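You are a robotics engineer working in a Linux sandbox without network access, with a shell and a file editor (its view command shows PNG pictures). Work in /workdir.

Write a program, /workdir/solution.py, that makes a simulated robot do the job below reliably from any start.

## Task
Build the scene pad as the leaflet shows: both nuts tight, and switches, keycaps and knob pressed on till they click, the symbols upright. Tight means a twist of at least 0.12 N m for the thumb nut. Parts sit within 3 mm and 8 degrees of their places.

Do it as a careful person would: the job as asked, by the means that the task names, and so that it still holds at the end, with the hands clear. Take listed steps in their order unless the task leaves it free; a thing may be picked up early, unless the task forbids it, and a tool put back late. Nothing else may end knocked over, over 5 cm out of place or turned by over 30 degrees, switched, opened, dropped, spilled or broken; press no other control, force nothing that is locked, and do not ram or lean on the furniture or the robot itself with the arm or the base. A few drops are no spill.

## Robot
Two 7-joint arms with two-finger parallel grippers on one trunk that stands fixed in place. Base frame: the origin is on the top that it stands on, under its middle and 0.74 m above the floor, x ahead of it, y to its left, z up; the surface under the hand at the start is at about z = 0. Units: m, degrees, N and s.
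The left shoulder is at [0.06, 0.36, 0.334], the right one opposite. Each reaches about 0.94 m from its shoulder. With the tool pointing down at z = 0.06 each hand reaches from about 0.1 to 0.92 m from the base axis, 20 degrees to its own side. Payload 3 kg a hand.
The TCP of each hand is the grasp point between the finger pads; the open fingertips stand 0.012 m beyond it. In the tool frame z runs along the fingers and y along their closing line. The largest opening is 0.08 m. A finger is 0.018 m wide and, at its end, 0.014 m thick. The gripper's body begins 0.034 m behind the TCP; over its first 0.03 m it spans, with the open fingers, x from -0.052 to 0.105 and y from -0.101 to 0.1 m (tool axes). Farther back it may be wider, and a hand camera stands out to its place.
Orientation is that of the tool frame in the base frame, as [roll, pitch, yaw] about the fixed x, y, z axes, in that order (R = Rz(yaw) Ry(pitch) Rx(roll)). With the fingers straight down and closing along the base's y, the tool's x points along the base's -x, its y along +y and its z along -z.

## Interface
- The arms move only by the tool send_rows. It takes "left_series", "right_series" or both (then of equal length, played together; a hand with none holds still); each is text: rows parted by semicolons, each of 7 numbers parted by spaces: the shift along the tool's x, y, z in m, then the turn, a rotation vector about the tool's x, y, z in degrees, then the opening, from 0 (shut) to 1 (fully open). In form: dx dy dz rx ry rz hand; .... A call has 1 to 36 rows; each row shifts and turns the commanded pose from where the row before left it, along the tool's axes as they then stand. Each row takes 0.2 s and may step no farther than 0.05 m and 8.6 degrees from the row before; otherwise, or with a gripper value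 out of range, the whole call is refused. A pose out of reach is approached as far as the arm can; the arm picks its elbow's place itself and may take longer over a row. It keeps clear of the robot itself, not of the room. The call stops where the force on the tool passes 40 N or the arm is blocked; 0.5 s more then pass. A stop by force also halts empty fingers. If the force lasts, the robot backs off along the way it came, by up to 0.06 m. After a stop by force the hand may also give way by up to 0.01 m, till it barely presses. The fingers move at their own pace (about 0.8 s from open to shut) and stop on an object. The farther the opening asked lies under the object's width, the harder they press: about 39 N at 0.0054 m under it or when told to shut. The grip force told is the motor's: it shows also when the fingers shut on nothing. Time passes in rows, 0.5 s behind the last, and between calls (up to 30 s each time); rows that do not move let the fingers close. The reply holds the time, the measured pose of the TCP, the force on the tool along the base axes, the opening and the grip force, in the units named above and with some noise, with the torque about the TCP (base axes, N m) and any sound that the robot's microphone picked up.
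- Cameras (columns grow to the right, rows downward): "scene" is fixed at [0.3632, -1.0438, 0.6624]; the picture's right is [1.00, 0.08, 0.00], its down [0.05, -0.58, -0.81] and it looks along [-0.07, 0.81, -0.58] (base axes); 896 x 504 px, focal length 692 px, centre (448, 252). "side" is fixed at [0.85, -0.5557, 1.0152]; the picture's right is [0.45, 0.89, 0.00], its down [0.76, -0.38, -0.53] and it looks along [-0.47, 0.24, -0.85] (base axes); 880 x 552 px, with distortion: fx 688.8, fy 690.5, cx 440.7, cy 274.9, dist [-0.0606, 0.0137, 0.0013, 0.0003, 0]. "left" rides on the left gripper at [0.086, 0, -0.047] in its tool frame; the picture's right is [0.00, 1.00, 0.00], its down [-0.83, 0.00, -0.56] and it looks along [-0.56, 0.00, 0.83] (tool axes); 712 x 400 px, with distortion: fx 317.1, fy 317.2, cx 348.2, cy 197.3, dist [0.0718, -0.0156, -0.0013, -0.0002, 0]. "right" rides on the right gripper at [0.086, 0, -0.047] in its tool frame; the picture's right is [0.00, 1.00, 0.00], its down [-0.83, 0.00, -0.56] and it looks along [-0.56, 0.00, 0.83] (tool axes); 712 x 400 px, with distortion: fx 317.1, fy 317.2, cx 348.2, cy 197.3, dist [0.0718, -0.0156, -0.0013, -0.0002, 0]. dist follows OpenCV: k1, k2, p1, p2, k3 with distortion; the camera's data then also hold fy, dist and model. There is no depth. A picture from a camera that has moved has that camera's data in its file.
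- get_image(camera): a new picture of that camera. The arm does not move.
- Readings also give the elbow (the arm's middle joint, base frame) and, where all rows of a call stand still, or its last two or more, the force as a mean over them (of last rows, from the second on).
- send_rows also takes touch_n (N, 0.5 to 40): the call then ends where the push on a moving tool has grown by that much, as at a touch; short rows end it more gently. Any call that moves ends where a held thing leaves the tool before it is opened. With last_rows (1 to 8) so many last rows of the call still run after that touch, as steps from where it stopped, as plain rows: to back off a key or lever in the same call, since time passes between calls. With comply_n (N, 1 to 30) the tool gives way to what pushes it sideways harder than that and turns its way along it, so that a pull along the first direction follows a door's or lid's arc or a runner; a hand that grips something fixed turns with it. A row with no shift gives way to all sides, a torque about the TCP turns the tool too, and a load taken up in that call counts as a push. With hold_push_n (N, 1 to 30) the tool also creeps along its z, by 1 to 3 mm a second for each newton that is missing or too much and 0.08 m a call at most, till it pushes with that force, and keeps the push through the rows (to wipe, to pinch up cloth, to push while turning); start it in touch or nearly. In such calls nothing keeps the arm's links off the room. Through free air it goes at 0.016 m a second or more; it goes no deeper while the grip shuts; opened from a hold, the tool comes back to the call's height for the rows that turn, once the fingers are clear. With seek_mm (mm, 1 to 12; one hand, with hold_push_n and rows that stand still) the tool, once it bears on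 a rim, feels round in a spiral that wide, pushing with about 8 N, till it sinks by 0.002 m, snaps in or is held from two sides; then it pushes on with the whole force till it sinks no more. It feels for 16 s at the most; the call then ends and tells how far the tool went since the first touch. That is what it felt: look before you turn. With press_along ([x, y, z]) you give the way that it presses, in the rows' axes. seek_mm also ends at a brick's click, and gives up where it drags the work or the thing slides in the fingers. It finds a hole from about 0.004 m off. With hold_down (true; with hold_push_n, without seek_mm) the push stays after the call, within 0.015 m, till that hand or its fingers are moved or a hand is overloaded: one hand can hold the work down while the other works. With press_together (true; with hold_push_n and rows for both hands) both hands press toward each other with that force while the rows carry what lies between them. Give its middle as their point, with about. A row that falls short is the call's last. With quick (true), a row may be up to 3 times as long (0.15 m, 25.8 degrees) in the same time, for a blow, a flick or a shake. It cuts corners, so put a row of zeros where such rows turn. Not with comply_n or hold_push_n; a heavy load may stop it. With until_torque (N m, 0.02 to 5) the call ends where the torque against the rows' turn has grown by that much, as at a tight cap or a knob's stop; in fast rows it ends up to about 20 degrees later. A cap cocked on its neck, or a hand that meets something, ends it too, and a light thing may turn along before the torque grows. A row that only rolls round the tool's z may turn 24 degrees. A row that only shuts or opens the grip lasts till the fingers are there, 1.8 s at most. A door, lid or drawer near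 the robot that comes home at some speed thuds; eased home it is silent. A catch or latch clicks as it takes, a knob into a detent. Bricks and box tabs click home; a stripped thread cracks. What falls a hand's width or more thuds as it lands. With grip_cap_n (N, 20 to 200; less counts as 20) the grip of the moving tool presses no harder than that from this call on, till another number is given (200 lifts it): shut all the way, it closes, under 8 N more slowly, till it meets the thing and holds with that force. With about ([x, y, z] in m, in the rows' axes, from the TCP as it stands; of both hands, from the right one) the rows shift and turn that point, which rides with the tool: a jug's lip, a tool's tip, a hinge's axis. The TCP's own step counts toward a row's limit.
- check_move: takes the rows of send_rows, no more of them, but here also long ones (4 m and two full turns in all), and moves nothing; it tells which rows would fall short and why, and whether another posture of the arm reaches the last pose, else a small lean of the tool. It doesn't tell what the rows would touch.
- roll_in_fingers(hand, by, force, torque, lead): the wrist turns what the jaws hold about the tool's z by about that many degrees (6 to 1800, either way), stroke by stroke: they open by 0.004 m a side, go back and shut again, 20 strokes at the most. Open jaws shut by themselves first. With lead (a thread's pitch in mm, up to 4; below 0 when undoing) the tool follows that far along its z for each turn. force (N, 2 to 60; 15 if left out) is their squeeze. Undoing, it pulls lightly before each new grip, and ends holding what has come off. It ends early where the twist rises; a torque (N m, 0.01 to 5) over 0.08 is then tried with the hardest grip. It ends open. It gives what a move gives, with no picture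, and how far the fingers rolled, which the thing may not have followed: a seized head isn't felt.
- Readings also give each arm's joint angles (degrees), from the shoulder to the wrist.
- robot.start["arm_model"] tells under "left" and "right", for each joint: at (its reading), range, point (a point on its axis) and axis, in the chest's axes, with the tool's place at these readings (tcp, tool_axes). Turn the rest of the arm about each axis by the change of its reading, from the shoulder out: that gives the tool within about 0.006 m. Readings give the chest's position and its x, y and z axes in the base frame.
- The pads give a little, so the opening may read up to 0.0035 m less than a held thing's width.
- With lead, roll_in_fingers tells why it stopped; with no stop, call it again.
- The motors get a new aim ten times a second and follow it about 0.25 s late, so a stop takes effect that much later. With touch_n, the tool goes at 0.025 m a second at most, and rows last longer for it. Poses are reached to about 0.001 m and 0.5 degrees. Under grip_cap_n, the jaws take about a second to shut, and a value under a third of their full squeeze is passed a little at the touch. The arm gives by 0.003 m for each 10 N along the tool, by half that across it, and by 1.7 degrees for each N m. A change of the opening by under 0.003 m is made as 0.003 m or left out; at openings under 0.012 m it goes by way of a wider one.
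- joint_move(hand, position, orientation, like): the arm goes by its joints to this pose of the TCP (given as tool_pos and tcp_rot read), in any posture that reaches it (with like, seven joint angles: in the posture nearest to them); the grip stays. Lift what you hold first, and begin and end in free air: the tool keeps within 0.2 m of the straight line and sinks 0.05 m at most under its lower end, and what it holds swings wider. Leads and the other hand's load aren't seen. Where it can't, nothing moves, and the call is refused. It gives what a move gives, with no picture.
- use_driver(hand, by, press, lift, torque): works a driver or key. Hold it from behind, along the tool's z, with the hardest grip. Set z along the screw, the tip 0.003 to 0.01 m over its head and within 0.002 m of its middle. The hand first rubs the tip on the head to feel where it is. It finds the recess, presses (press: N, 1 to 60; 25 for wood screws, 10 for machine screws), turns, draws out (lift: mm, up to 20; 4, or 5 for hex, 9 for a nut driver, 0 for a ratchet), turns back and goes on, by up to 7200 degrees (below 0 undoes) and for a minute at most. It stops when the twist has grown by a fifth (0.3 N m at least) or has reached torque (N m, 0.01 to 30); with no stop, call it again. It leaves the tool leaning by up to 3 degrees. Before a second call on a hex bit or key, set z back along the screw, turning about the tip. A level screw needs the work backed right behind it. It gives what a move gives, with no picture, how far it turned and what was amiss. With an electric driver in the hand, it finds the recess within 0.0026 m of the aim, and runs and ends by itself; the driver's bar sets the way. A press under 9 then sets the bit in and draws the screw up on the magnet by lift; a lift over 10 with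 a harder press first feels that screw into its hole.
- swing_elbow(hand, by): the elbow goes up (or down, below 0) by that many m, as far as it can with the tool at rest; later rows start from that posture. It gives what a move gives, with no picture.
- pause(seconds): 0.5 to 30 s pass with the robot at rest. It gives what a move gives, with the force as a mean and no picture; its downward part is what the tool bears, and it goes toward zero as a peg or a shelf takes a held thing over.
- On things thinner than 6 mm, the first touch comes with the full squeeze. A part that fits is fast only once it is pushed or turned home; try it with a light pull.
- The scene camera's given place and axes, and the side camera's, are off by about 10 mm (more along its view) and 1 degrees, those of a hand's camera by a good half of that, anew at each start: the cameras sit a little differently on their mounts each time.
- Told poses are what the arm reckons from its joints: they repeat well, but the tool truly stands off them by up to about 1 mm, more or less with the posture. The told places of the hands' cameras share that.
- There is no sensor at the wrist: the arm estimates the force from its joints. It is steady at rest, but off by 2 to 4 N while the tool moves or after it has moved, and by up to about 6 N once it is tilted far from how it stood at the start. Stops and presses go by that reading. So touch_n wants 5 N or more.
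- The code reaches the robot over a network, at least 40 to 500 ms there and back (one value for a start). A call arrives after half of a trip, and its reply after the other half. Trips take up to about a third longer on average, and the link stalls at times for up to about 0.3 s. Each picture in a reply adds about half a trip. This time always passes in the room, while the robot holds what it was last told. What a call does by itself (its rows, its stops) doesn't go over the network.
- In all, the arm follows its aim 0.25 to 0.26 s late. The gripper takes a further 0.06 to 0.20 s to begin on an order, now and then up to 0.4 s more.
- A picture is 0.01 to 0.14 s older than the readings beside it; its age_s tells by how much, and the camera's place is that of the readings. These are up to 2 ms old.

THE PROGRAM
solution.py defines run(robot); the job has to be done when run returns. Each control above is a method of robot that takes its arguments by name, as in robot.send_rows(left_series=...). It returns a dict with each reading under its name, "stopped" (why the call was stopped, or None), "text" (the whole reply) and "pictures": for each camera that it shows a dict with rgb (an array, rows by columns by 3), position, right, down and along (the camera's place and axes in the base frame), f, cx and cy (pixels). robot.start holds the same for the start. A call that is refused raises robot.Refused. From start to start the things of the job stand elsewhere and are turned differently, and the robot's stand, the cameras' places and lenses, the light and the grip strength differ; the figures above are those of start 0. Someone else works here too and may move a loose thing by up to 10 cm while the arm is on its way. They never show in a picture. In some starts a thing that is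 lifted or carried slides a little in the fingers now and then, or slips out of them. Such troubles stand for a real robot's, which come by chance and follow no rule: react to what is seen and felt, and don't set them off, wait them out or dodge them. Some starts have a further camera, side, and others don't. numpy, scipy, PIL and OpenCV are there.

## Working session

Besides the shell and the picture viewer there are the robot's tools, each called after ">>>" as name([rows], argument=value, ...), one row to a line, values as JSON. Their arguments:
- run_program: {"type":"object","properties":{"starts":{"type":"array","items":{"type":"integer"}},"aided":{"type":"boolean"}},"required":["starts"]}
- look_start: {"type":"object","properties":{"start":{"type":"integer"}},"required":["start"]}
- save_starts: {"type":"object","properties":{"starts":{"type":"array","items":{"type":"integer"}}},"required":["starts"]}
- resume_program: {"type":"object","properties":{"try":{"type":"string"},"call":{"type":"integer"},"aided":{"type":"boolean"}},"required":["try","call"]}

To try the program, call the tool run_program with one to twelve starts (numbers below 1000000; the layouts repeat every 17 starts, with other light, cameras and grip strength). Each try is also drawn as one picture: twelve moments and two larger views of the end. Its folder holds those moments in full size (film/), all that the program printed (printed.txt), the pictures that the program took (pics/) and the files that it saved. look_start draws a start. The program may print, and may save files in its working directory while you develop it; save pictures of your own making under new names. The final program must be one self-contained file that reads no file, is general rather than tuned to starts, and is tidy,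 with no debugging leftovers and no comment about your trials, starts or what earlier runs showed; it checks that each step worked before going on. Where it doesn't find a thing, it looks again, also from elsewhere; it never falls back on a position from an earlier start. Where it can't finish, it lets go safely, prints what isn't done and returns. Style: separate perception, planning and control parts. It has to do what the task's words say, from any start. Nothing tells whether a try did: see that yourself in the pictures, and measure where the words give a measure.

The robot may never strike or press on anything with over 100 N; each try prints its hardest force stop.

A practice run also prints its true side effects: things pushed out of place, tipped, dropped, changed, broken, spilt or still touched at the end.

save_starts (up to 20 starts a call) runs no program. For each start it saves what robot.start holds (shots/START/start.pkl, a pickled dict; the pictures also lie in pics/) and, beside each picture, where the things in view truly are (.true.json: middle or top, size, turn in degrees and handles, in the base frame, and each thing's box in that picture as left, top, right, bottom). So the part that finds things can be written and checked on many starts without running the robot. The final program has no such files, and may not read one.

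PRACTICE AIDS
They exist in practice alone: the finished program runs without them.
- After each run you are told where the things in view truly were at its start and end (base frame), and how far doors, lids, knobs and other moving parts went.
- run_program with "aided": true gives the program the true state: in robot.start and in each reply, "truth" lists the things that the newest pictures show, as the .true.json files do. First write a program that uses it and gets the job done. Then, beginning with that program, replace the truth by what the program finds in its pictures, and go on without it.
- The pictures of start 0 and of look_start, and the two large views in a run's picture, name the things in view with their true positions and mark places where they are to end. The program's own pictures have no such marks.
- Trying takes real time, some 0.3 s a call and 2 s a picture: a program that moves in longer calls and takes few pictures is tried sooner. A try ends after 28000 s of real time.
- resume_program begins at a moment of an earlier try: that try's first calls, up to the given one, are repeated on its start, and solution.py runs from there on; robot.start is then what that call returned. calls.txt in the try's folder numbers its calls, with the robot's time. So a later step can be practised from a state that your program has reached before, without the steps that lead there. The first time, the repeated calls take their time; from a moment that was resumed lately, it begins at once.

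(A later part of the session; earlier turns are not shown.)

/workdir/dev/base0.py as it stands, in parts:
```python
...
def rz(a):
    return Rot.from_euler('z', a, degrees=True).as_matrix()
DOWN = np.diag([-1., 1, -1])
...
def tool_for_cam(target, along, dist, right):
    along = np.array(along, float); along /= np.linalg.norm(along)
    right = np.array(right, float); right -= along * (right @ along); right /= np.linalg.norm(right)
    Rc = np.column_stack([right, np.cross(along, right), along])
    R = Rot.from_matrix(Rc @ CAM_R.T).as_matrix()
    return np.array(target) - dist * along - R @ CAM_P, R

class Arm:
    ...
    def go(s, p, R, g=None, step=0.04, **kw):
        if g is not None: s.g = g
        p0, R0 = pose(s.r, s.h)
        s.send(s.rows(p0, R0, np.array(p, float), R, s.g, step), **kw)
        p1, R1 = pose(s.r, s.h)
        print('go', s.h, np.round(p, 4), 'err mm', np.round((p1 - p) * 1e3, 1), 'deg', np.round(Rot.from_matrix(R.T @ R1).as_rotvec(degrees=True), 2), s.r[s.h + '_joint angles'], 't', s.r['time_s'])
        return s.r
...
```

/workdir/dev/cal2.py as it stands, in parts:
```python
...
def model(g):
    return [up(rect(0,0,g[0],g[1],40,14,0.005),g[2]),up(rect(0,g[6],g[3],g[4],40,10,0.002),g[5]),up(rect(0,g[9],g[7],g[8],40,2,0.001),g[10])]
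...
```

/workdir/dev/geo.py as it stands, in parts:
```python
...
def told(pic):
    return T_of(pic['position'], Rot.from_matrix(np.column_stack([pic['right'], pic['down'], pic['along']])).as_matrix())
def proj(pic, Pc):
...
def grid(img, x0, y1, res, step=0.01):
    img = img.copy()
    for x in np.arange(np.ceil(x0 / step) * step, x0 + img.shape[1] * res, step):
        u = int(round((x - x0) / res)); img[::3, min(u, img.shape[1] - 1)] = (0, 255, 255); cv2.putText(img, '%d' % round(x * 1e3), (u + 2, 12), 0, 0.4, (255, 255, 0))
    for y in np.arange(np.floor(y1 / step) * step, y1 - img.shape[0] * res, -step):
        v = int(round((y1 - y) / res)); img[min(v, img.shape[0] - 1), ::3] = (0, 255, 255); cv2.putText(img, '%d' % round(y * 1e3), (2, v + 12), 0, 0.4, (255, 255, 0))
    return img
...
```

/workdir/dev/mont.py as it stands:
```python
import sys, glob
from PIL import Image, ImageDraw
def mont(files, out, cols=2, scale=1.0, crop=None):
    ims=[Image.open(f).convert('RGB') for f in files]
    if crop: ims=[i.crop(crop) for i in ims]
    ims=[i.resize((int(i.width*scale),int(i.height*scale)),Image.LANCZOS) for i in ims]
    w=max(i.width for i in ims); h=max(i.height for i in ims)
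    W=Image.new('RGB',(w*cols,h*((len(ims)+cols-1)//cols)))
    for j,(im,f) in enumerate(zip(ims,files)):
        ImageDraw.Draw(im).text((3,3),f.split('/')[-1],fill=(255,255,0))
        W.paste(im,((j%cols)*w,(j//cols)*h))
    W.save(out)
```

```bash
cd /workdir/dev; cat > kin0.py <<'EOF'
import numpy as np, pickle, json, glob
from scipy.spatial.transform import Rotation as Rot
d=pickle.load(open('../shots/4/start.pkl','rb'))
def rot(axis,deg): return Rot.from_rotvec(np.radians(deg)*axis).as_matrix()
def fk(m,q):
    T=np.eye(4); out=[]
    for a,p,q0,qq in zip(m['axis'],m['point'],m['at'],q):
        a=np.array(a)/np.linalg.norm(a); R=rot(a,qq-q0); E=np.eye(4); E[:3,:3]=R; E[:3,3]=np.array(p)-R@p; T=T@E; out.append(T)
    M=np.eye(4); M[:3,:3]=np.array(m['tool_axes']).T; M[:3,3]=m['tcp']
    return T@M,out
log=pickle.load(open('../runs/004_start4/log.pkl','rb'))
for l in log[::4]:
    T,_=fk(d['arm_model']['left'],l['joints'])
    print(np.round((T[:3,3]+[0,0,0.334]-l['pose'][0])*1e3,1),np.round(Rot.from_matrix(T[:3,:3].T@l['pose'][1]).as_rotvec(degrees=True),2))
for h in ('left','right'):
    m=d['arm_model'][h]
    T,o=fk(m,np.zeros(7)); print(h,np.round(T,4))
    for k in range(7): print(k,np.round(o[k][:3,:3]@m['axis'][k],3),np.round(o[k][:3,:3]@m['point'][k]+o[k][:3,3],4),m['range'][k])
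for s in range(17):
    th={}
    for f in glob.glob(f'../shots/{s}/pics/*.true.json'):
        for t in json.load(open(f))['things']: th[(t['name'],tuple(t['centre']))]=t
    o=[]
    for (n,c),t in th.items():
        r=[np.hypot(c[0]-0.06,c[1]-y) for y in (0.36,-0.36)]
        if not any(0.29<x<0.76 for x in r) or min(r)<0.15 or np.hypot(*c[:2])<0.13: o.append(f'{n} {c[:2]} L{r[0]:.2f} R{r[1]:.2f}')
    print(s,o)
EOF
python3 kin0.py
```

```text
[-0.2  0.2 -0.1] [ 0.06 -0.05  0.03]
[ 0.3 -0.4  0.4] [0.   0.09 0.02]
[ 0.9 -0.1  0.4] [-0.13 -0.03  0.06]
[ 0.  -0.5  0.4] [-0.06  0.01 -0.04]
[-0.3 -0.1 -0.3] [-0.05 -0.06 -0.14]
[ 0.1 -0.1  0.6] [-0.    0.05 -0.08]
[-0.3  0.3 -0.7] [ 0.02  0.01 -0.06]
[-0.3 -0.1  0.2] [-0.06 -0.1   0.01]
[-0.1 -0.4  0.7] [-0.01 -0.01 -0.08]
[ 0.3 -0.2  0.5] [-0.01  0.05  0.02]
[0.2 0.4 0.2] [ 0.01 -0.03  0.02]
left [[ 1.000e+00 -0.000e+00 -1.000e-04 -2.810e-02]
 [ 0.000e+00  1.000e+00  0.000e+00  3.601e-01]
 [ 1.000e-04 -0.000e+00  1.000e+00  9.070e-01]
 [ 0.000e+00  0.000e+00  0.000e+00  1.000e+00]]
0 [ 0.  0. -1.] [0.06 0.36 0.  ] [-164.0, 164.0]
1 [-0.  1.  0.] [0.06 0.36 0.  ] [-99.0, 99.0]
2 [-0.  0. -1.] [0.0599 0.36   0.316 ] [-164.0, 164.0]
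3 [ 0.  1. -0.] [0.1425 0.36   0.316 ] [6.0, 174.0]
4 [ 0. -0. -1.] [0.0599 0.36   0.7   ] [-164.0, 164.0]
5 [-0.  1. -0.] [0.0599 0.36   0.7   ] [-33.0, 179.0]
6 [ 0. -0. -1.] [-0.0281  0.3601  0.807 ] [-209.0, 119.0]
right [[ 1.000e+00 -1.000e-04  0.000e+00 -2.790e-02]
 [ 1.000e-04  1.000e+00 -0.000e+00 -3.599e-01]
 [-0.000e+00  0.000e+00  1.000e+00  9.071e-01]
 [ 0.000e+00  0.000e+00  0.000e+00  1.000e+00]]
0 [0. 0. 1.] [ 0.06 -0.36  0.  ] [-164.0, 164.0]
1 [-0.  1.  0.] [ 0.06 -0.36 -0.  ] [-99.0, 99.0]
2 [-0.  0.  1.] [ 0.0601 -0.36    0.316 ] [-164.0, 164.0]
3 [-0.  1. -0.] [ 0.1426 -0.36    0.316 ] [6.0, 174.0]
4 [0. 0. 1.] [ 0.0601 -0.3599  0.7   ] [-164.0, 164.0]
5 [-0.  1. -0.] [ 0.0601 -0.3599  0.7   ] [-33.0, 179.0]
6 [ 0. -0.  1.] [-0.0279 -0.36    0.8071] [-209.0, 119.0]
0 ['key switch (0.258, -0.416) L0.80 R0.21', 'record keycap (0.217, -0.465) L0.84 R0.19']
1 ['scene pad board (0.281, 0.378) L0.22 R0.77', 'key switch (0.112, 0.059) L0.31 R0.42', 'minus keycap (0.198, 0.303) L0.15 R0.68', 'volume knob (0.063, 0.052) L0.31 R0.41']
2 ['record keycap (0.153, -0.262) L0.63 R0.14', 'play keycap (0.324, -0.429) L0.83 R0.27', 'plus keycap (0.225, -0.484) L0.86 R0.21']
3 ['thumb nut (0.075, -0.045) L0.41 R0.32', 'key switch (0.185, -0.381) L0.75 R0.13', 'record keycap (0.245, -0.475) L0.86 R0.22']
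4 ['thumb nut (0.193, -0.426) L0.80 R0.15', 'key switch (0.32, -0.452) L0.85 R0.28', 'key switch (0.292, -0.412) L0.81 R0.24', 'key switch (0.122, -0.575) L0.94 R0.22', 'record keycap (0.239, -0.386) L0.77 R0.18', 'minus keycap (0.293, -0.53) L0.92 R0.29']
5 ['key switch (0.199, -0.38) L0.75 R0.14', 'key switch (0.327, -0.375) L0.78 R0.27', 'play keycap (0.108, -0.483) L0.84 R0.13', 'pause keycap (0.243, -0.407) L0.79 R0.19', 'stop keycap (0.245, -0.512) L0.89 R0.24']
6 ['key switch (0.094, -0.468) L0.83 R0.11', 'key switch (0.203, -0.414) L0.79 R0.15', 'record keycap (0.24, -0.543) L0.92 R0.26', 'play keycap (0.158, -0.588) L0.95 R0.25', 'pause keycap (0.331, -0.408) L0.81 R0.28', 'plus keycap (0.186, -0.295) L0.67 R0.14', 'minus keycap (0.272, -0.418) L0.81 R0.22']
7 ['key switch (0.282, -0.398) L0.79 R0.23', 'pause keycap (0.128, -0.251) L0.61 R0.13']
8 ['key switch (0.117, 0.013) L0.35 R0.38', 'key switch (0.072, 0.078) L0.28 R0.44', 'play keycap (-0.031, 0.104) L0.27 R0.47']
9 ['key switch (0.131, -0.264) L0.63 R0.12', 'record keycap (0.114, -0.041) L0.40 R0.32', 'plus keycap (0.087, -0.082) L0.44 R0.28']
10 ['key switch (0.131, -0.271) L0.63 R0.11', 'key switch (0.048, 0.073) L0.29 R0.43', 'play keycap (0.117, 0.054) L0.31 R0.42']
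11 ['thumb nut (0.258, -0.46) L0.84 R0.22']
12 ['scene pad board (0.066, 0.212) L0.15 R0.57', 'key switch (0.083, -0.083) L0.44 R0.28', 'key switch (0.065, 0.052) L0.31 R0.41']
13 ['thumb nut (0.229, -0.507) L0.88 R0.22', 'key switch (0.185, -0.475) L0.84 R0.17', 'key switch (0.295, -0.446) L0.84 R0.25', 'key switch (0.111, -0.593) L0.95 R0.24']
14 ['thumb nut (0.294, -0.379) L0.78 R0.23', 'key switch (0.075, -0.211) L0.57 R0.15', 'stop keycap (0.114, -0.255) L0.62 R0.12', 'volume knob (0.261, -0.461) L0.85 R0.22']
15 ['scene pad board (0.316, 0.431) L0.27 R0.83', 'thumb nut (0.06, 0.235) L0.12 R0.59', 'key switch (0.082, 0.1) L0.26 R0.46', 'play keycap (0.02, 0.111) L0.25 R0.47', 'minus keycap (0.097, 0.007) L0.35 R0.37']
16 ['thumb nut (0.094, -0.215) L0.58 R0.15', 'key switch (0.23, -0.383) L0.76 R0.17', 'record keycap (0.144, -0.265) L0.63 R0.13', 'stop keycap (0.203, -0.349) L0.72 R0.14', 'plus keycap (0.217, -0.571) L0.94 R0.26']
```

```bash
cd /workdir; cat dev/base0.py > solution.py; cat >> solution.py <<'EOF'

def run(robot):
    L, A = Arm(robot, 'left'), Arm(robot, 'right')
    log = []
    def shot(X, tag):
        r = robot.get_image(camera=X.h)
        log.append(dict(tag=tag, hand=X.h, pic=r['pictures'][X.h], r={k: v for k, v in X.r.items() if k not in ('pictures', 'text')}))
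    def view(X, tag, c, yaw, el, d):
        a = rz(yaw) @ np.array([np.sin(np.radians(el)), 0, -np.cos(np.radians(el))])
        p, R = tool_for_cam(c, a, d, rz(yaw)[:, 1])
        X.go(p, R); shot(X, tag)
    def sync(r): L.r = A.r = r
    sync(L.go([0.38, 0.3, 0.33], DOWN))
    sync(A.go([0.33, -0.1, 0.3], DOWN))
    for yaw, el, d in [(0, 34, 0.17), (50, 34, 0.17), (100, 34, 0.17), (150, 34, 0.17), (90, 10, 0.16), (90, 55, 0.2)]:
        view(A, 'plate', [0.363, 0.225, 0.015], yaw, el, d) if 0 else view(A, 'base', [0.225, 0, 0.01], yaw, el, d)
    # small parts, low views
    for c in ([0.256, -0.164, 0.006], [0.371, -0.14, 0.008], [0.399, -0.204, 0.005]):
        pass
    sync(A.r)
    # the left gripper seen by the right camera
    sync(A.go([0.36, -0.12, 0.25], rz(90) @ DOWN))
    sync(L.go([0.36, 0.17, 0.2], DOWN, g=0.3))
    view(A, 'grip', [0.36, 0.17, 0.24], 90, 80, 0.30)
    sync(A.r)
    sync(L.go([0.36, 0.17, 0.2], rz(90) @ DOWN, g=0.3)); shot(A, 'grip')
    sync(L.go([0.36, 0.12, 0.21], rz(90) @ DOWN, g=0.3)); shot(A, 'grip')
    sync(L.go([0.36, 0.07, 0.23], rz(90) @ DOWN, g=0.3)); shot(A, 'grip')
    sync(L.go([0.36, 0.07, 0.23], rz(90) @ DOWN, g=0.0)); shot(A, 'grip')
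    sync(L.go([0.36, 0.12, 0.23], rz(90) @ DOWN, g=0.3))
    sync(L.go([0.36, 0.12, 0.23], rz(0) @ DOWN, g=0.3)); shot(A, 'grip')
    sync(L.go([0.36, 0.17, 0.2], rz(-90) @ DOWN, g=1.0)); shot(A, 'grip')
    sync(L.go([0.38, 0.4, 0.3], DOWN))
    sync(A.go([0.33, -0.1, 0.25], rz(90) @ DOWN))
    for c, yaw, el, d in [([0.0, 0, 0.05], 130, 50, 0.35), ([0.0, 0, 0.05], 170, 60, 0.35), ([0.0, 0, 0.15], 170, 75, 0.4), ([0.06, 0.36, 0.1], 120, 70, 0.45)]:
        view(A, 'pole', c, yaw, el, d)
    for c in ([0.154, -0.074, 0.008], [0.143, -0.001, 0.005], [0.114, -0.041, 0.005]):
        for yaw, el, d in [(150, 34, 0.135), (170, 55, 0.15)]:
            view(A, 'small', c, yaw, el, d)
    sync(A.go([0.33, -0.1, 0.2], rz(90) @ DOWN))
    sync(A.go([0.38, -0.45, 0.3], DOWN))
    sync(L.go([0.3, 0.05, 0.2], DOWN))
    for yaw, el, d in [(0, 34, 0.17), (-50, 34, 0.17), (-100, 34, 0.17), (-150, 34, 0.17), (-90, 10, 0.16), (-90, 55, 0.2)]:
        view(L, 'base', [0.225, 0, 0.01], yaw, el, d)
    for c in ([0.256, -0.164, 0.006], [0.268, -0.24, 0.005], [0.371, -0.14, 0.008]):
        for yaw, el, d in [(-90, 34, 0.125), (-90, 8, 0.115), (-60, 60, 0.13), (-120, 60, 0.13)]:
            view(L, 'small', c, yaw, el, d)
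    pickle.dump(log, open('log.pkl', 'wb'))
EOF
```

```text
(no output)
```

>>> run_program(starts=[9], aided=true)

```text
start 9: the program ran to its end; ended at 121 s after 92 calls; force stops 0; side effects: none; picture: runs/006_start9/film.png
truly, at the start (base frame, m): scene pad board middle [0.07, 0.146, 0.012], turned 97.0 degrees; switch plate middle [0.363, 0.225, 0.015], turned -72.0 degrees; thumb nut middle [0.256, -0.164, 0.006], turned -44.0 degrees; thumb nut middle [0.165, -0.189, 0.006], turned -163.0 degrees; key switch middle [0.057, -0.205, 0.008], turned -146.0 degrees; key switch middle [0.371, -0.14, 0.008], turned 27.0 degrees; key switch middle [0.131, -0.264, 0.008], turned -165.0 degrees; key switch middle [0.373, -0.102, 0.008], turned -18.0 degrees; record keycap middle [0.114, -0.041, 0.005], turned -157.0 degrees; play keycap middle [0.399, -0.204, 0.005], turned -105.0 degrees; pause keycap middle [0.268, -0.24, 0.005], turned -145.0 degrees; stop keycap middle [0.143, -0.001, 0.005], turned 0.0 degrees; plus keycap middle [0.087, -0.082, 0.005], turned 142.0 degrees; volume knob middle [0.154, -0.074, 0.008], turned 25.0 degrees; leaflet middle [0.557, -0.018, 0.133], turned -83.0 degrees; parts rest middle [0.319, 0.211, 0.006], turned -72.0 degrees
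truly, at the end (base frame, m): scene pad board middle [0.07, 0.146, 0.012], turned 97.0 degrees; switch plate middle [0.363, 0.225, 0.015], turned -72.0 degrees; thumb nut middle [0.256, -0.164, 0.006], turned -44.0 degrees; thumb nut middle [0.165, -0.189, 0.006], turned -163.0 degrees; key switch middle [0.057, -0.205, 0.008], turned -146.0 degrees; key switch middle [0.301, -0.175, 0.008], turned 133.0 degrees; key switch middle [0.371, -0.14, 0.008], turned 27.0 degrees; key switch middle [0.131, -0.264, 0.008], turned -165.0 degrees; key switch middle [0.373, -0.102, 0.008], turned -18.0 degrees; record keycap middle [0.114, -0.041, 0.005], turned -157.0 degrees; play keycap middle [0.399, -0.204, 0.005], turned -105.0 degrees; pause keycap middle [0.268, -0.24, 0.005], turned -145.0 degrees; stop keycap middle [0.143, -0.001, 0.005], turned 0.0 degrees; plus keycap middle [0.087, -0.082, 0.005], turned 142.0 degrees; minus keycap middle [0.251, -0.401, 0.005], turned 71.0 degrees; volume knob middle [0.154, -0.074, 0.008], turned 25.0 degrees
.3  0.05 0.2 ] err mm [ 0.6 -0.8 -0.8] deg [-0.5  0.1  0. ] [12.0, -17.7, 42.7, 155.2, 18.3, 39.9, 39.0] t 79.8
go left [0.2158 0.     0.1037] err mm [ 0.3 -0.2  0. ] deg [ 0.2  -0.47 -0.1 ] [9.2, 5.4, 54.4, 157.5, -13.7, 19.6, 76.5] t 81.4
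go left [0.2191 0.0071 0.1037] err mm [ 0.2  0.5 -0.2] deg [0.3  0.13 0.5 ] [-4.0, 6.7, 65.7, 158.0, -16.7, 20.2, 26.8] t 83.6
go left [0.2266 0.0091 0.1037] err mm [-0.3 -0.4 -0.4] deg [ 0.    0.03 -0.4 ] [-13.0, 11.1, 71.5, 156.8, -29.0, 22.4, -14.3] t 85.9
go left [0.233  0.0046 0.1037] err mm [0.1 0.6 0.1] deg [-0.1   0.13  0.3 ] [-19.6, 20.3, 74.9, 154.1, -46.1, 28.1, -53.5] t 88.2
go left [ 0.225  -0.0314  0.0895] err mm [0.6 0.1 0. ] deg [ 0.48  0.03 -0.18] [17.4, 27.2, 51.1, 133.3, -33.9, 59.0, 5.3] t 90.9
go left [0.225  0.0667 0.1114] err mm [-0.2  0.1 -0.1] deg [-0.33  0.03  0.19] [18.7, -5.3, 53.5, 164.4, 98.4, 10.1, -114.1] t 93.9
go left [ 0.256  -0.18    0.0624] err mm [ 0.2 -0.8  0.1] deg [ 0.2   0.23 -0.  ] [72.6, 30.2, -2.4, 120.7, 2.5, 29.5, -21.6] t 96.3
go left [ 0.256  -0.2044  0.0398] err mm [0.1 0.  0.7] deg [-0.04 -0.17  0.09] [78.8, 46.5, -6.9, 91.6, -2.7, 67.1, -15.6] t 98.0
go left [ 0.2487 -0.1513  0.0662] err mm [-0.6 -0.4  0.5] deg [-0.09 -0.07 -0.18] [83.1, 28.3, -10.1, 140.8, 7.7, -13.9, 7.4] t 100.5
go left [ 0.2633 -0.1513  0.0662] err mm [ 0.8  0.3 -0.4] deg [ 0.01  0.23 -0.18] [8.8, 44.0, 47.6, 132.2, -40.0, 9.7, -35.5] t 103.0
go left [ 0.268  -0.256   0.0614] err mm [-0.7  0.1 -1.1] deg [ 0.3   0.03 -0.  ] [44.1, 44.9, 29.6, 101.8, -31.2, 41.9, 0.3] t 104.8
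go left [ 0.268  -0.2804  0.0388] err mm [ 0.5 -0.3  0.9] deg [-0.26 -0.27 -0.09] [59.6, 64.4, 24.1, 62.0, -28.2, 84.1, -4.4] t 106.5
go left [ 0.2607 -0.2273  0.0652] err mm [-1.3  0.2  0. ] deg [ 0.23 -0.07  0.27] [72.3, 34.8, -7.7, 120.7, -55.1, -1.9, 62.1] t 109.1
go left [ 0.2753 -0.2273  0.0652] err mm [1.  0.2 0.7] deg [-0.19  0.33 -0.18] [12.1, 56.2, 51.7, 115.9, -51.0, 20.9, -27.2] t 111.6
go left [ 0.371  -0.156   0.0644] err mm [-0.4 -0.2 -0.8] deg [ 0.4  -0.27  0.1 ] [17.5, 44.1, 42.3, 112.2, -44.2, 41.5, -3.3] t 113.6
go left [ 0.371  -0.1804  0.0418] err mm [ 0.9  0.3 -0.3] deg [ 0.39  0.23 -0.18] [37.0, 56.8, 34.8, 83.0, -40.1, 78.3, -5.6] t 115.3
go left [ 0.3637 -0.1273  0.0682] err mm [-0.6 -0.1  0. ] deg [-0.38 -0.37  0.45] [38.4, 32.5, 9.6, 122.3, -93.1, -1.0, 78.3] t 118.0
go left [ 0.3783 -0.1273  0.0682] err mm [-0.7  0.4 -0.5] deg [ 0.2  -0.27  0.  ] [-11.4, 60.5, 59.4, 121.8, -54.5, 28.0, -40.0] t 120.4
```

```bash
cd /workdir/dev; python3 -c "
from mont import *
import pickle
log=pickle.load(open('../runs/006_start9/log.pkl','rb'))
print([(i,l['tag'],l['hand']) for i,l in enumerate(log)])
fs=sorted(glob.glob('../runs/006_start9/pics/*.png'))[3:]
mont([fs[i] for i in (6,7,8,9,11,12)],'../tmp/a.png')
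mont([fs[i] for i in (13,14,15,16)],'../tmp/b.png')
mont([fs[i] for i in list(range(17,23))+list(range(29,41))],'../tmp/c.png',6,2.5,(295,145,405,255))
"; head -40 ../runs/006_start9/printed.txt | cut -c1-170 | grep -v 'err mm \[ *-\?[01]\.[0-9]* *-\?[01]\.[0-9]* *-\?[01]\.[0-9]* *\]'
```

```text
[(0, 'base', 'right'), (1, 'base', 'right'), (2, 'base', 'right'), (3, 'base', 'right'), (4, 'base', 'right'), (5, 'base', 'right'), (6, 'grip', 'right'), (7, 'grip', 'right'), (8, 'grip', 'right'), (9, 'grip', 'right'), (10, 'grip', 'right'), (11, 'grip', 'right'), (12, 'grip', 'right'), (13, 'pole', 'right'), (14, 'pole', 'right'), (15, 'pole', 'right'), (16, 'pole', 'right'), (17, 'small', 'right'), (18, 'small', 'right'), (19, 'small', 'right'), (20, 'small', 'right'), (21, 'small', 'right'), (22, 'small', 'right'), (23, 'base', 'left'), (24, 'base', 'left'), (25, 'base', 'left'), (26, 'base', 'left'), (27, 'base', 'left'), (28, 'base', 'left'), (29, 'small', 'left'), (30, 'small', 'left'), (31, 'small', 'left'), (32, 'small', 'left'), (33, 'small', 'left'), (34, 'small', 'left'), (35, 'small', 'left'), (36, 'small', 'left'), (37, 'small', 'left'), (38, 'small', 'left'), (39, 'small', 'left'), (40, 'small', 'left')]
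go right [ 0.36 -0.12  0.25] err mm [-1.1  2.1  0.1] deg [ 0.1 -0.1 -0.2] [-0.3, -28.0, 40.4, 153.9, 23.3, 50.4, -68.9] t 23.3
go right [ 0.1109 -0.1322  0.2532] err mm [20.2  3.4  1. ] deg [0.11 1.4  3.39] [6.3, -98.5, 53.3, 173.8, 67.6, 108.6, -111.7] t 51.0
```

View /workdir/tmp/a.png

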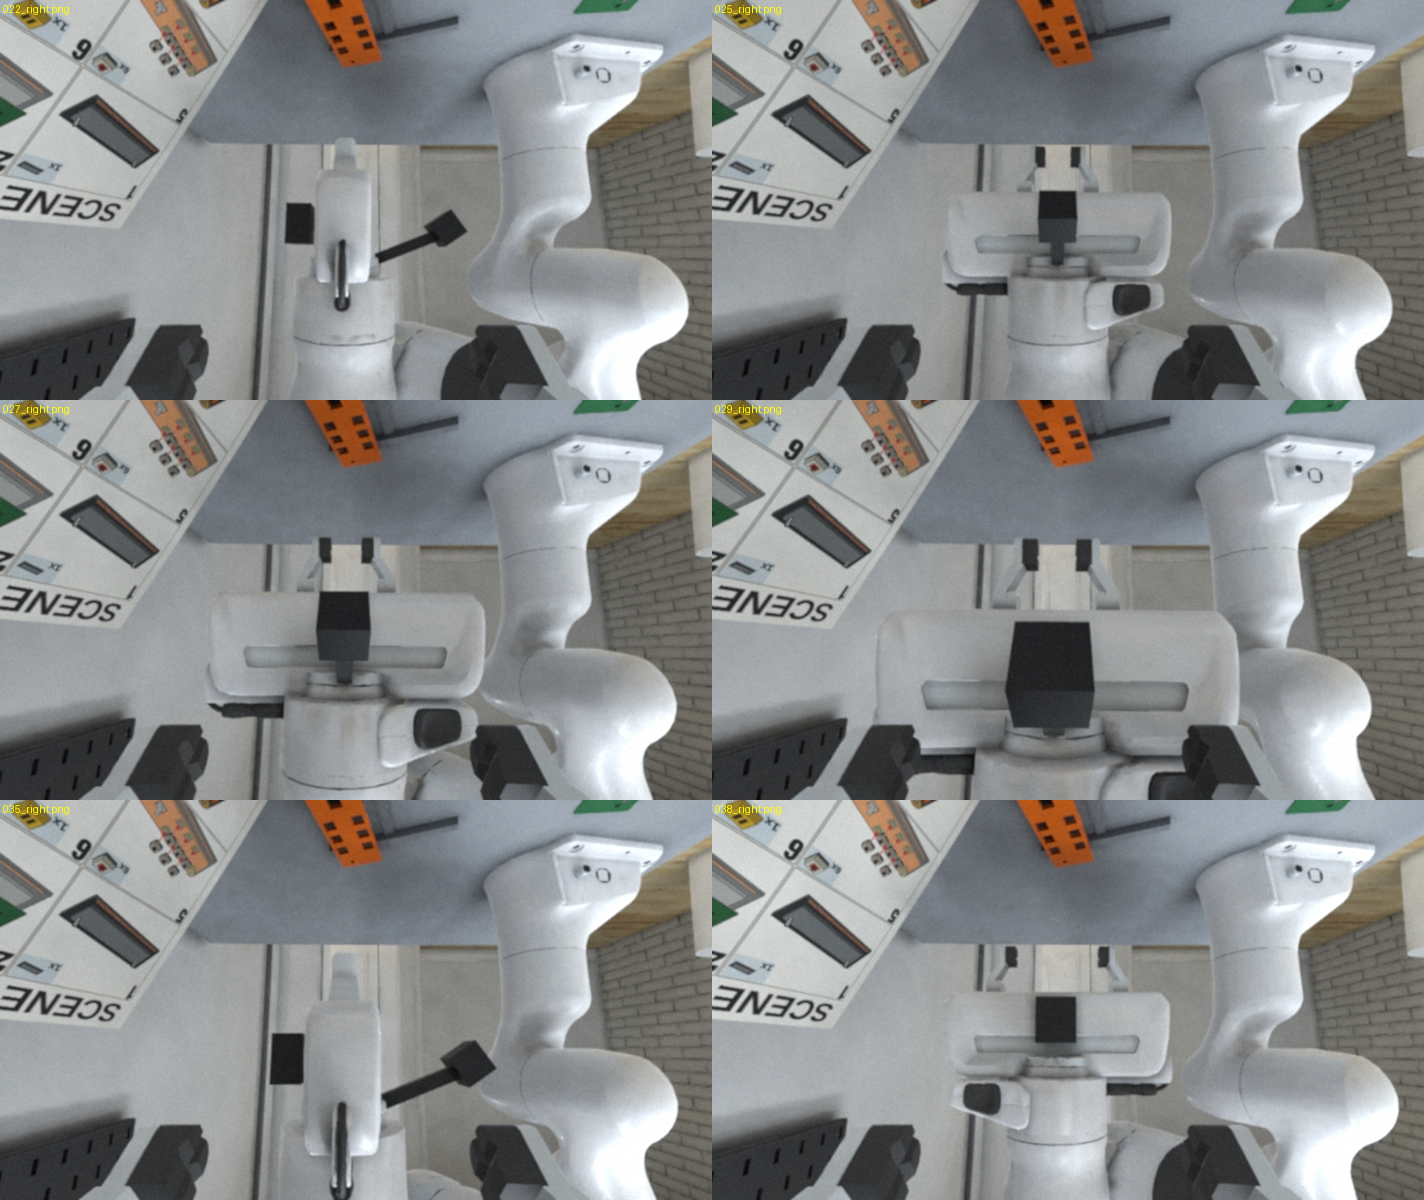

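View /workdir/tmp/b.png

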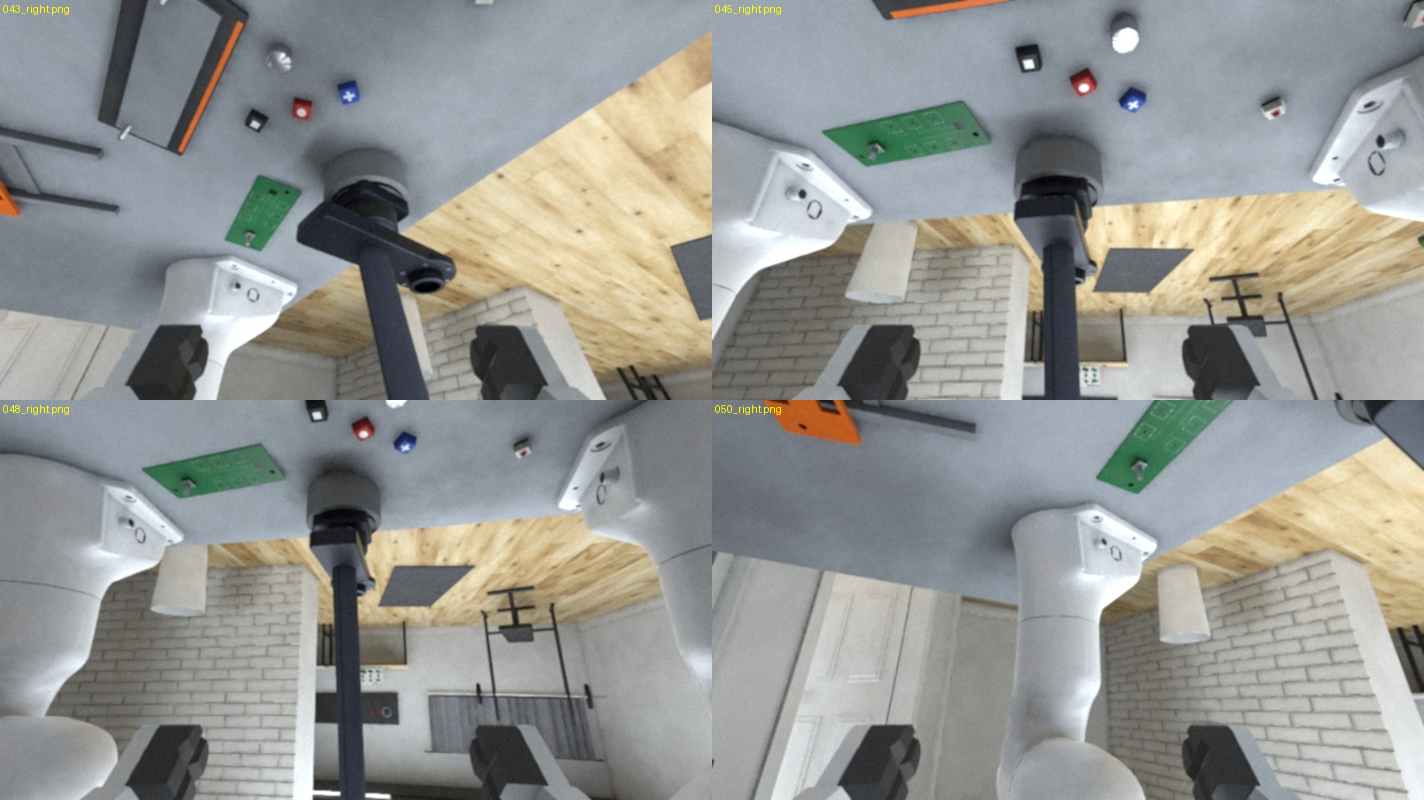

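View /workdir/tmp/c.png

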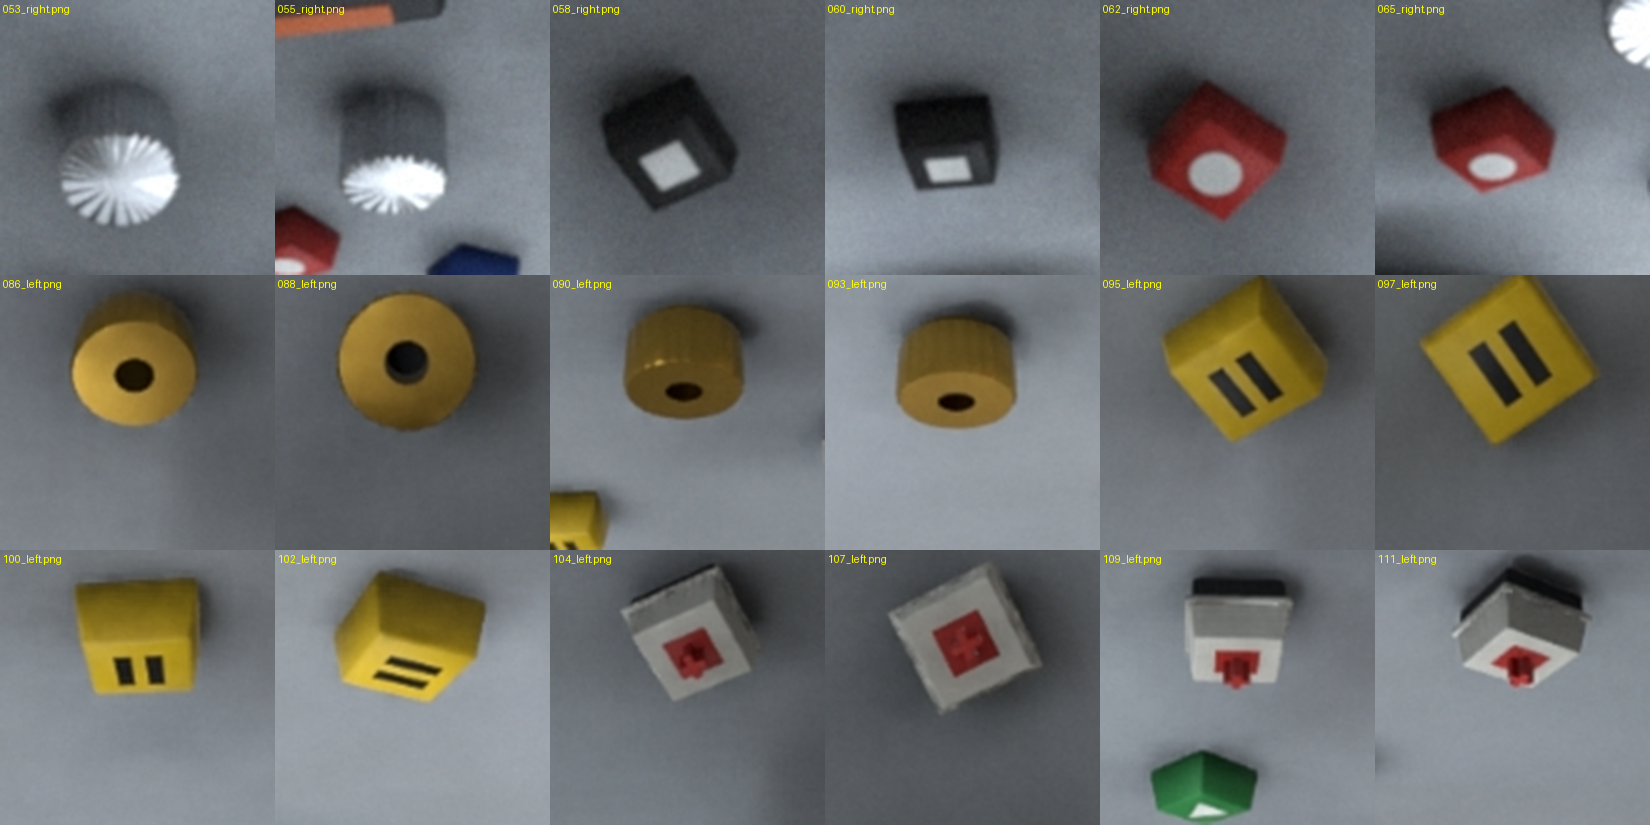

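```bash
cd /workdir/dev; cat > core0.py <<'EOF'
import numpy as np, cv2, pickle
from collections import namedtuple
from scipy.spatial.transform import Rotation
from scipy.ndimage import gaussian_filter1d
MM = 1e-3
inv = np.linalg.inv
def frame(position=(0, 0, 0), rotation=np.eye(3)):
    T = np.eye(4); T[:3, :3], T[:3, 3] = rotation, position
    return T
def shift(x=0., y=0., z=0.): return frame((x, y, z))
def turn(axis, deg):
    v = np.zeros(3); v['xyz'.index(axis)] = np.radians(deg)
    return frame(rotation=cv2.Rodrigues(v)[0])
def flat(x, y, z, yaw): return shift(x, y, z) @ turn('z', yaw)
def twist(v): return frame(v[:3], cv2.Rodrigues(np.radians(np.asarray(v[3:6], float)))[0])
def untwist(T): return np.r_[T[:3, 3], Rotation.from_matrix(T[:3, :3]).as_rotvec(degrees=True)]
def apply(T, P): return np.asarray(P) @ T[:3, :3].T + T[:3, 3]
def yaw_of(T): return np.degrees(np.arctan2(T[1, 0], T[0, 0]))
def unit(v): return v / (np.linalg.norm(v, axis=-1, keepdims=True) + 1e-12)

class View:
    def __init__(self, pic, fix=np.eye(4)):
        self.rgb = pic['rgb'].astype(np.float32)
        self.pic = pic
        axes = np.column_stack([pic['right'], pic['down'], pic['along']])
        self.told = frame(pic['position'], Rotation.from_matrix(axes).as_matrix())
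        self.fix = fix
        self.K = np.array([[pic['f'], 0, pic['cx']], [0, pic.get('fy', pic['f']), pic['cy']], [0, 0, 1.]])
        self.dist = np.array(pic.get('dist', np.zeros(5)), float)
        self.hidden = np.zeros(self.rgb.shape[:2], np.uint8)
    @property
    def cam(self): return self.told @ self.fix
    def pixels(self, Pc):
        z = np.maximum(Pc[..., 2], 1e-3)
        x, y = Pc[..., 0] / z, Pc[..., 1] / z
        k1, k2, p1, p2, k3 = self.dist
        r2 = np.minimum(x * x + y * y, 2.5)
        g = 1 + r2 * (k1 + r2 * (k2 + r2 * k3))
        u = x * g + 2 * p1 * x * y + p2 * (r2 + 2 * x * x)
        v = y * g + p1 * (r2 + 2 * y * y) + 2 * p2 * x * y
        return np.stack([self.K[0, 0] * u + self.K[0, 2], self.K[1, 1] * v + self.K[1, 2]], -1)
    def project(self, P): return self.pixels(apply(inv(self.cam), P))
    def on_plane(self, uv, z):
        n = cv2.undistortPoints(np.asarray(uv, np.float64).reshape(-1, 1, 2), self.K, self.dist)[:, 0]
        d = np.c_[n, np.ones(len(n))] @ self.cam[:3, :3].T
        return self.cam[:3, 3] + d * ((z - self.cam[2, 3]) / d[:, 2:])
    def sample(self, uv, img=None):
        uv = uv.astype(np.float32)
        return cv2.remap(self.rgb if img is None else img, uv[..., 0], uv[..., 1], cv2.INTER_LINEAR, borderMode=cv2.BORDER_REPLICATE)
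    def shows(self, uv, margin=4):
        h, w = self.hidden.shape
        ok = (uv[..., 0] > margin) & (uv[..., 0] < w - 1 - margin) & (uv[..., 1] > margin) & (uv[..., 1] < h - 1 - margin)
        u, v = np.clip(uv[..., 0], 0, w - 1).astype(int), np.clip(uv[..., 1], 0, h - 1).astype(int)
        return ok & (self.hidden[v, u] == 0)

Edges = namedtuple('Edges', 'at along inner hue')
def join(*es): return Edges(*(np.concatenate(c) for c in zip(*es)))
def segments(A, B, inner, hue, spacing, inset=0.4 * MM):
    L = np.linalg.norm(B - A, axis=1)
    n = np.maximum(1, np.round(L / spacing)).astype(int)
    k = np.repeat(np.arange(len(A)), n)
    t = (np.arange(n.sum()) - np.repeat(np.cumsum(n) - n, n) + 0.5) / n[k]
    inner = np.broadcast_to(inner, A.shape)
    return Edges(A[k] + t[:, None] * (B - A)[k], unit(B - A)[k], inner[k], np.tile(np.array(hue, float), (len(k), 1)))
def rectangle(w, h, x=0., y=0., z=0.):
    return np.array([[-w, -h, 0], [w, -h, 0], [w, h, 0], [-w, h, 0]]) / 2 + [x, y, z]
def circle(d, x=0., y=0., z=0., n=20):
    a = (np.arange(n) + 0.5) * 2 * np.pi / n
    return np.c_[np.cos(a), np.sin(a), 0 * a] * d / 2 / np.cos(np.pi / n) + [x, y, z]
def outline(poly, hue, spacing, eye=None, inset=0.):
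    """Sides of a polygon whose inside lies to the left. With an eye: only the sides that hide their wall."""
    A, B = poly, np.roll(poly, -1, 0)
    t = unit(B - A); left = np.cross([0, 0, 1.], t)
    keep = np.ones(len(A), bool) if eye is None else ((eye - A) * left).sum(1) > 0
    return segments((A + inset * t)[keep], (B - inset * t)[keep], ((A + B) / 2 + MM * left)[keep], hue, spacing)
def silhouette(low, top, hue, spacing, eye, foot=True):
    low2, top2 = np.roll(low, -1, 0), np.roll(top, -1, 0)
    seen = (np.cross(low2 - low, top - low) * (eye - low)).sum(1) > 0
    side = seen != np.roll(seen, 1)
    A = np.concatenate([low[seen & foot], top[~seen], low[side]]); B = np.concatenate([low2[seen & foot], top2[~seen], top[side]])
    return segments(A, B, (low.mean(0) + top.mean(0)) / 2, hue, spacing)

def edge_pixels(view, T, e):
    uv = view.pixels(apply(T, e.at))
    t = view.pixels(apply(T, e.at + 0.1 * MM * e.along)) - uv
    n = unit(t[:, ::-1] * [1, -1])
    n *= np.sign(((uv - view.pixels(apply(T, e.inner))) * n).sum(1))[:, None]
    return uv, n
def trace(view, T, e, reach):
    uv, n = edge_pixels(view, T, e)
    ok = view.shows(uv) & (apply(T, e.at)[:, 2] > 0.02)
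    if not ok.any(): return e.at[ok], uv[ok], n[ok], np.zeros(0)
    uv, n = uv[ok], n[ok]
    s = np.arange(-reach - 2, reach + 2.01, 0.25)
    prof = np.einsum('nsc,nc->ns', view.sample(uv[:, None] + s[:, None] * n[:, None]), e.hue[ok])
    g = -4 * gaussian_filter1d(prof, 2.5, axis=1, order=1)[:, 7:-7]
    a, b, c = g[:, :-2], g[:, 1:-1], g[:, 2:]
    k = np.argmax(np.where((b >= a) & (b > c), b, 0), 1); i = np.arange(len(k))
    a, b, c = a[i, k], b[i, k], c[i, k]
    peak = (b >= a) & (b > c)
    off = s[8:-8][k] + peak * 0.125 * (a - c) / np.minimum(a - 2 * b + c, -1e-6)
    return e.at[ok], uv + off[:, None] * n, n, b * peak
LIGHT = np.ones(3) / 3; DARK = -LIGHT; ORANGE = (1, 0, -1); GREEN = (-1, 1, 0)
def gn(model, views, to_cam, sigma, reaches, x=None, faint=3):
    """model(x, eye)->Edges (count may not depend on x)"""
    sigma = np.asarray(sigma, float)
    x = np.zeros(len(sigma)) if x is None else x.copy()
    for reach in reaches:
        obs = []
        for v in views:
            T = to_cam(v, x); eye = inv(T)[:3, 3]; e = model(x, eye)
            at, uv, n, g = trace(v, T, e, reach)
            idx = np.nonzero(v.shows(edge_pixels(v, T, e)[0]) & (apply(T, e.at)[:, 2] > 0.02))[0]
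            ok = g > faint
            obs.append((v, eye, idx[ok], uv[ok], n[ok], len(e.at)))
        def res(x):
            o = []
            for v, eye, idx, uv, n, N in obs:
                at = model(x, eye).at
                o.append(((v.pixels(apply(to_cam(v, x), at[idx])) - uv) * n).sum(1) if len(at) == N else np.full(len(idx), np.nan))
            return np.concatenate(o)
        r = res(x)
        J = np.nan_to_num(np.stack([(res(x + 1e-4 * s * d) - r) / 1e-4 for s, d in zip(sigma, np.eye(len(x)))], 1))
        d = np.zeros(len(x))
        for _ in range(8):
            w = 1 / (1 + ((r + J @ d) / (0.15 * reach + 0.05)) ** 2) / 0.5 ** 2
            d = -np.linalg.solve(J.T @ (J * w[:, None]) + np.eye(len(x)), J.T @ (w * r) + x / sigma)
        x = x + d * sigma; r = r + J @ d
    return x, np.median(np.abs(r)), len(r)
def overlay(v, T, e, scale=4, pad=15):
    uv = v.pixels(apply(T, e.at))
    h, w = v.rgb.shape[:2]
    a = np.clip(uv.min(0) - pad, 0, [w - 2, h - 2]).astype(int); b = np.clip(uv.max(0) + pad, 2, [w, h]).astype(int)
    im = cv2.resize(v.rgb[a[1]:b[1], a[0]:b[0]], None, fx=scale, fy=scale, interpolation=cv2.INTER_CUBIC).clip(0, 255).astype(np.uint8)
    for p in (uv - a + 0.5) * scale - 0.5: cv2.circle(im, tuple(np.round(p).astype(int)), 1, (0, 255, 255), -1)
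    return im
def sheet(ims, name, cols=4):
    h = max(i.shape[0] for i in ims); w = max(i.shape[1] for i in ims)
    W = np.zeros((h * ((len(ims) + cols - 1) // cols), w * cols, 3), np.uint8)
    for j, i in enumerate(ims): W[j // cols * h:j // cols * h + i.shape[0], j % cols * w:j % cols * w + i.shape[1]] = i
    cv2.imwrite(name, W[..., ::-1])
EOF
cat > cal3.py <<'EOF'
from core0 import *
log=pickle.load(open('../runs/006_start9/log.pkl','rb'))
log4=pickle.load(open('../runs/004_start4/log.pkl','rb'))
G=np.array([175.5,75.8,7.3,155.8,43.8,14,160.3,4.3,-34.4,8.5])*MM
def base(g,eye):
    return join(outline(rectangle(g[0],g[1],z=g[2]),DARK,4.1*MM,eye,4*MM),outline(rectangle(g[3],g[4],z=g[5]),LIGHT,4.1*MM,eye,MM),outline(rectangle(g[6],g[7],y=g[8],z=g[9]),ORANGE,4.1*MM))
fix={}
for h,idx in (('right',range(6)),('left',range(23,29))):
    vs=[View(log[i]['pic']) for i in idx]
    B=flat(0.225,0,0,-90)
    x,m,n=gn(lambda x,eye:base(G,eye),vs,lambda v,x:inv(v.told@twist(x[:6]))@B@twist(x[6:12]),[6e-3]*3+[.6]*3+[3e-3,3e-3,1e-3,.05,.05,1],[25,20,15,10,8,5,3,2,2])
    print(h,np.round(x[:3]*1e3,2),np.round(x[3:6],2),np.round(x[6:9]*1e3,2),np.round(x[9:],2),m,n)
    x,m,n=gn(lambda x,eye:base(G+x[12:],eye),vs,lambda v,x:inv(v.told@twist(x[:6]))@B@twist(x[6:12]),[6e-3]*3+[.6]*3+[3e-3,3e-3,1e-3,.05,.05,1]+[1e-3]*5+[1e-6]+[1e-3]*4,[2,2],np.r_[x,np.zeros(10)])
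    print(h,np.round(x[:3]*1e3,2),np.round(x[3:6],2),np.round(x[6:9]*1e3,2),np.round(x[9:12],2),np.round((G+x[12:])*1e3,2),m,n)
    fix[h]=twist(x[:6])
pickle.dump(fix,open('cal9.pkl','wb'))
from geo import grid
def rect(v,T,x0,x1,y0,y1,res,step):
    X,Y=np.meshgrid(np.arange(x0,x1,res),np.arange(y1,y0,-res))
    return grid(v.sample(v.project(apply(T,np.stack([X,Y,0*X],-1)))).astype(np.uint8),x0,y1,res,step)
def tool(l,h): return frame(l['r'][h+'_tool_pos'],Rotation.from_euler('xyz',l['r'][h+'_tcp_rot'],degrees=True).as_matrix())
YZ=frame(rotation=np.array([[0,0,1.],[1,0,0],[0,1,0]]))
XZ=frame(rotation=np.array([[1,0,0.],[0,0,-1],[0,1,0]]))
ims=[rect(View(log[9]['pic'],fix['right']),tool(log[9],'left')@shift(x=0.009)@YZ,-0.05,0.05,-0.045,0.02,0.000125,0.005),
rect(View(log[10]['pic'],fix['right']),tool(log[10],'left')@shift(x=0.009)@YZ,-0.05,0.05,-0.045,0.02,0.000125,0.005),
rect(View(log[11]['pic'],fix['right']),tool(log[11],'left')@XZ,-0.1,0.14,-0.2,0.02,0.00033,0.02),
rect(View(log[7]['pic'],fix['right']),tool(log[7],'left')@YZ,-0.13,0.13,-0.2,0.02,0.00033,0.02)]
sheet(ims,'../tmp/a.png',2)
v=View(log[14]['pic'],fix['right']);v2=View(log[13]['pic'],fix['right']);v3=View(log[15]['pic'],fix['right'])
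sheet([rect(v,np.eye(4),-0.15,0.2,-0.45,0.45,0.001,0.05),rect(v2,np.eye(4),-0.15,0.2,-0.45,0.45,0.001,0.05),rect(v2,XZ,-0.25,0.15,-0.02,0.3,0.001,0.05),rect(v3,YZ,-0.2,0.2,-0.02,0.4,0.001,0.05)],'../tmp/b.png',4)
EOF
time python3 cal3.py
```

```text
right [ 0.91 -3.82  1.18] [ 0.02  0.78 -1.05] [ 0.21  0.24 -1.03] [-0.1  -0.02  0.84] 0.1659955502276022 1418
right [ 0.84 -3.66  1.72] [ 0.06  0.8  -1.03] [ 0.2   0.27 -1.14] [-0.1  -0.02  0.82] [174.92  75.64   7.29 155.35  43.97  14.   159.96   4.38 -34.32   8.67] 0.1290342011428619 1406
left [-0.68  5.23  9.24] [-0.68  0.13 -0.58] [-0.23  0.61  0.36] [-0.09 -0.01  0.31] 0.13795086625119923 1368
left [-0.69  5.24  9.24] [-0.71  0.14 -0.63] [-0.21  0.66  0.36] [-0.05 -0.02  0.35] [175.34  75.57   7.54 155.82  43.82  14.   160.13   4.25 -34.43   8.78] 0.1210506251170347 1357
real	0m2.221s
user	0m1.908s
sys	0m0.396s
```

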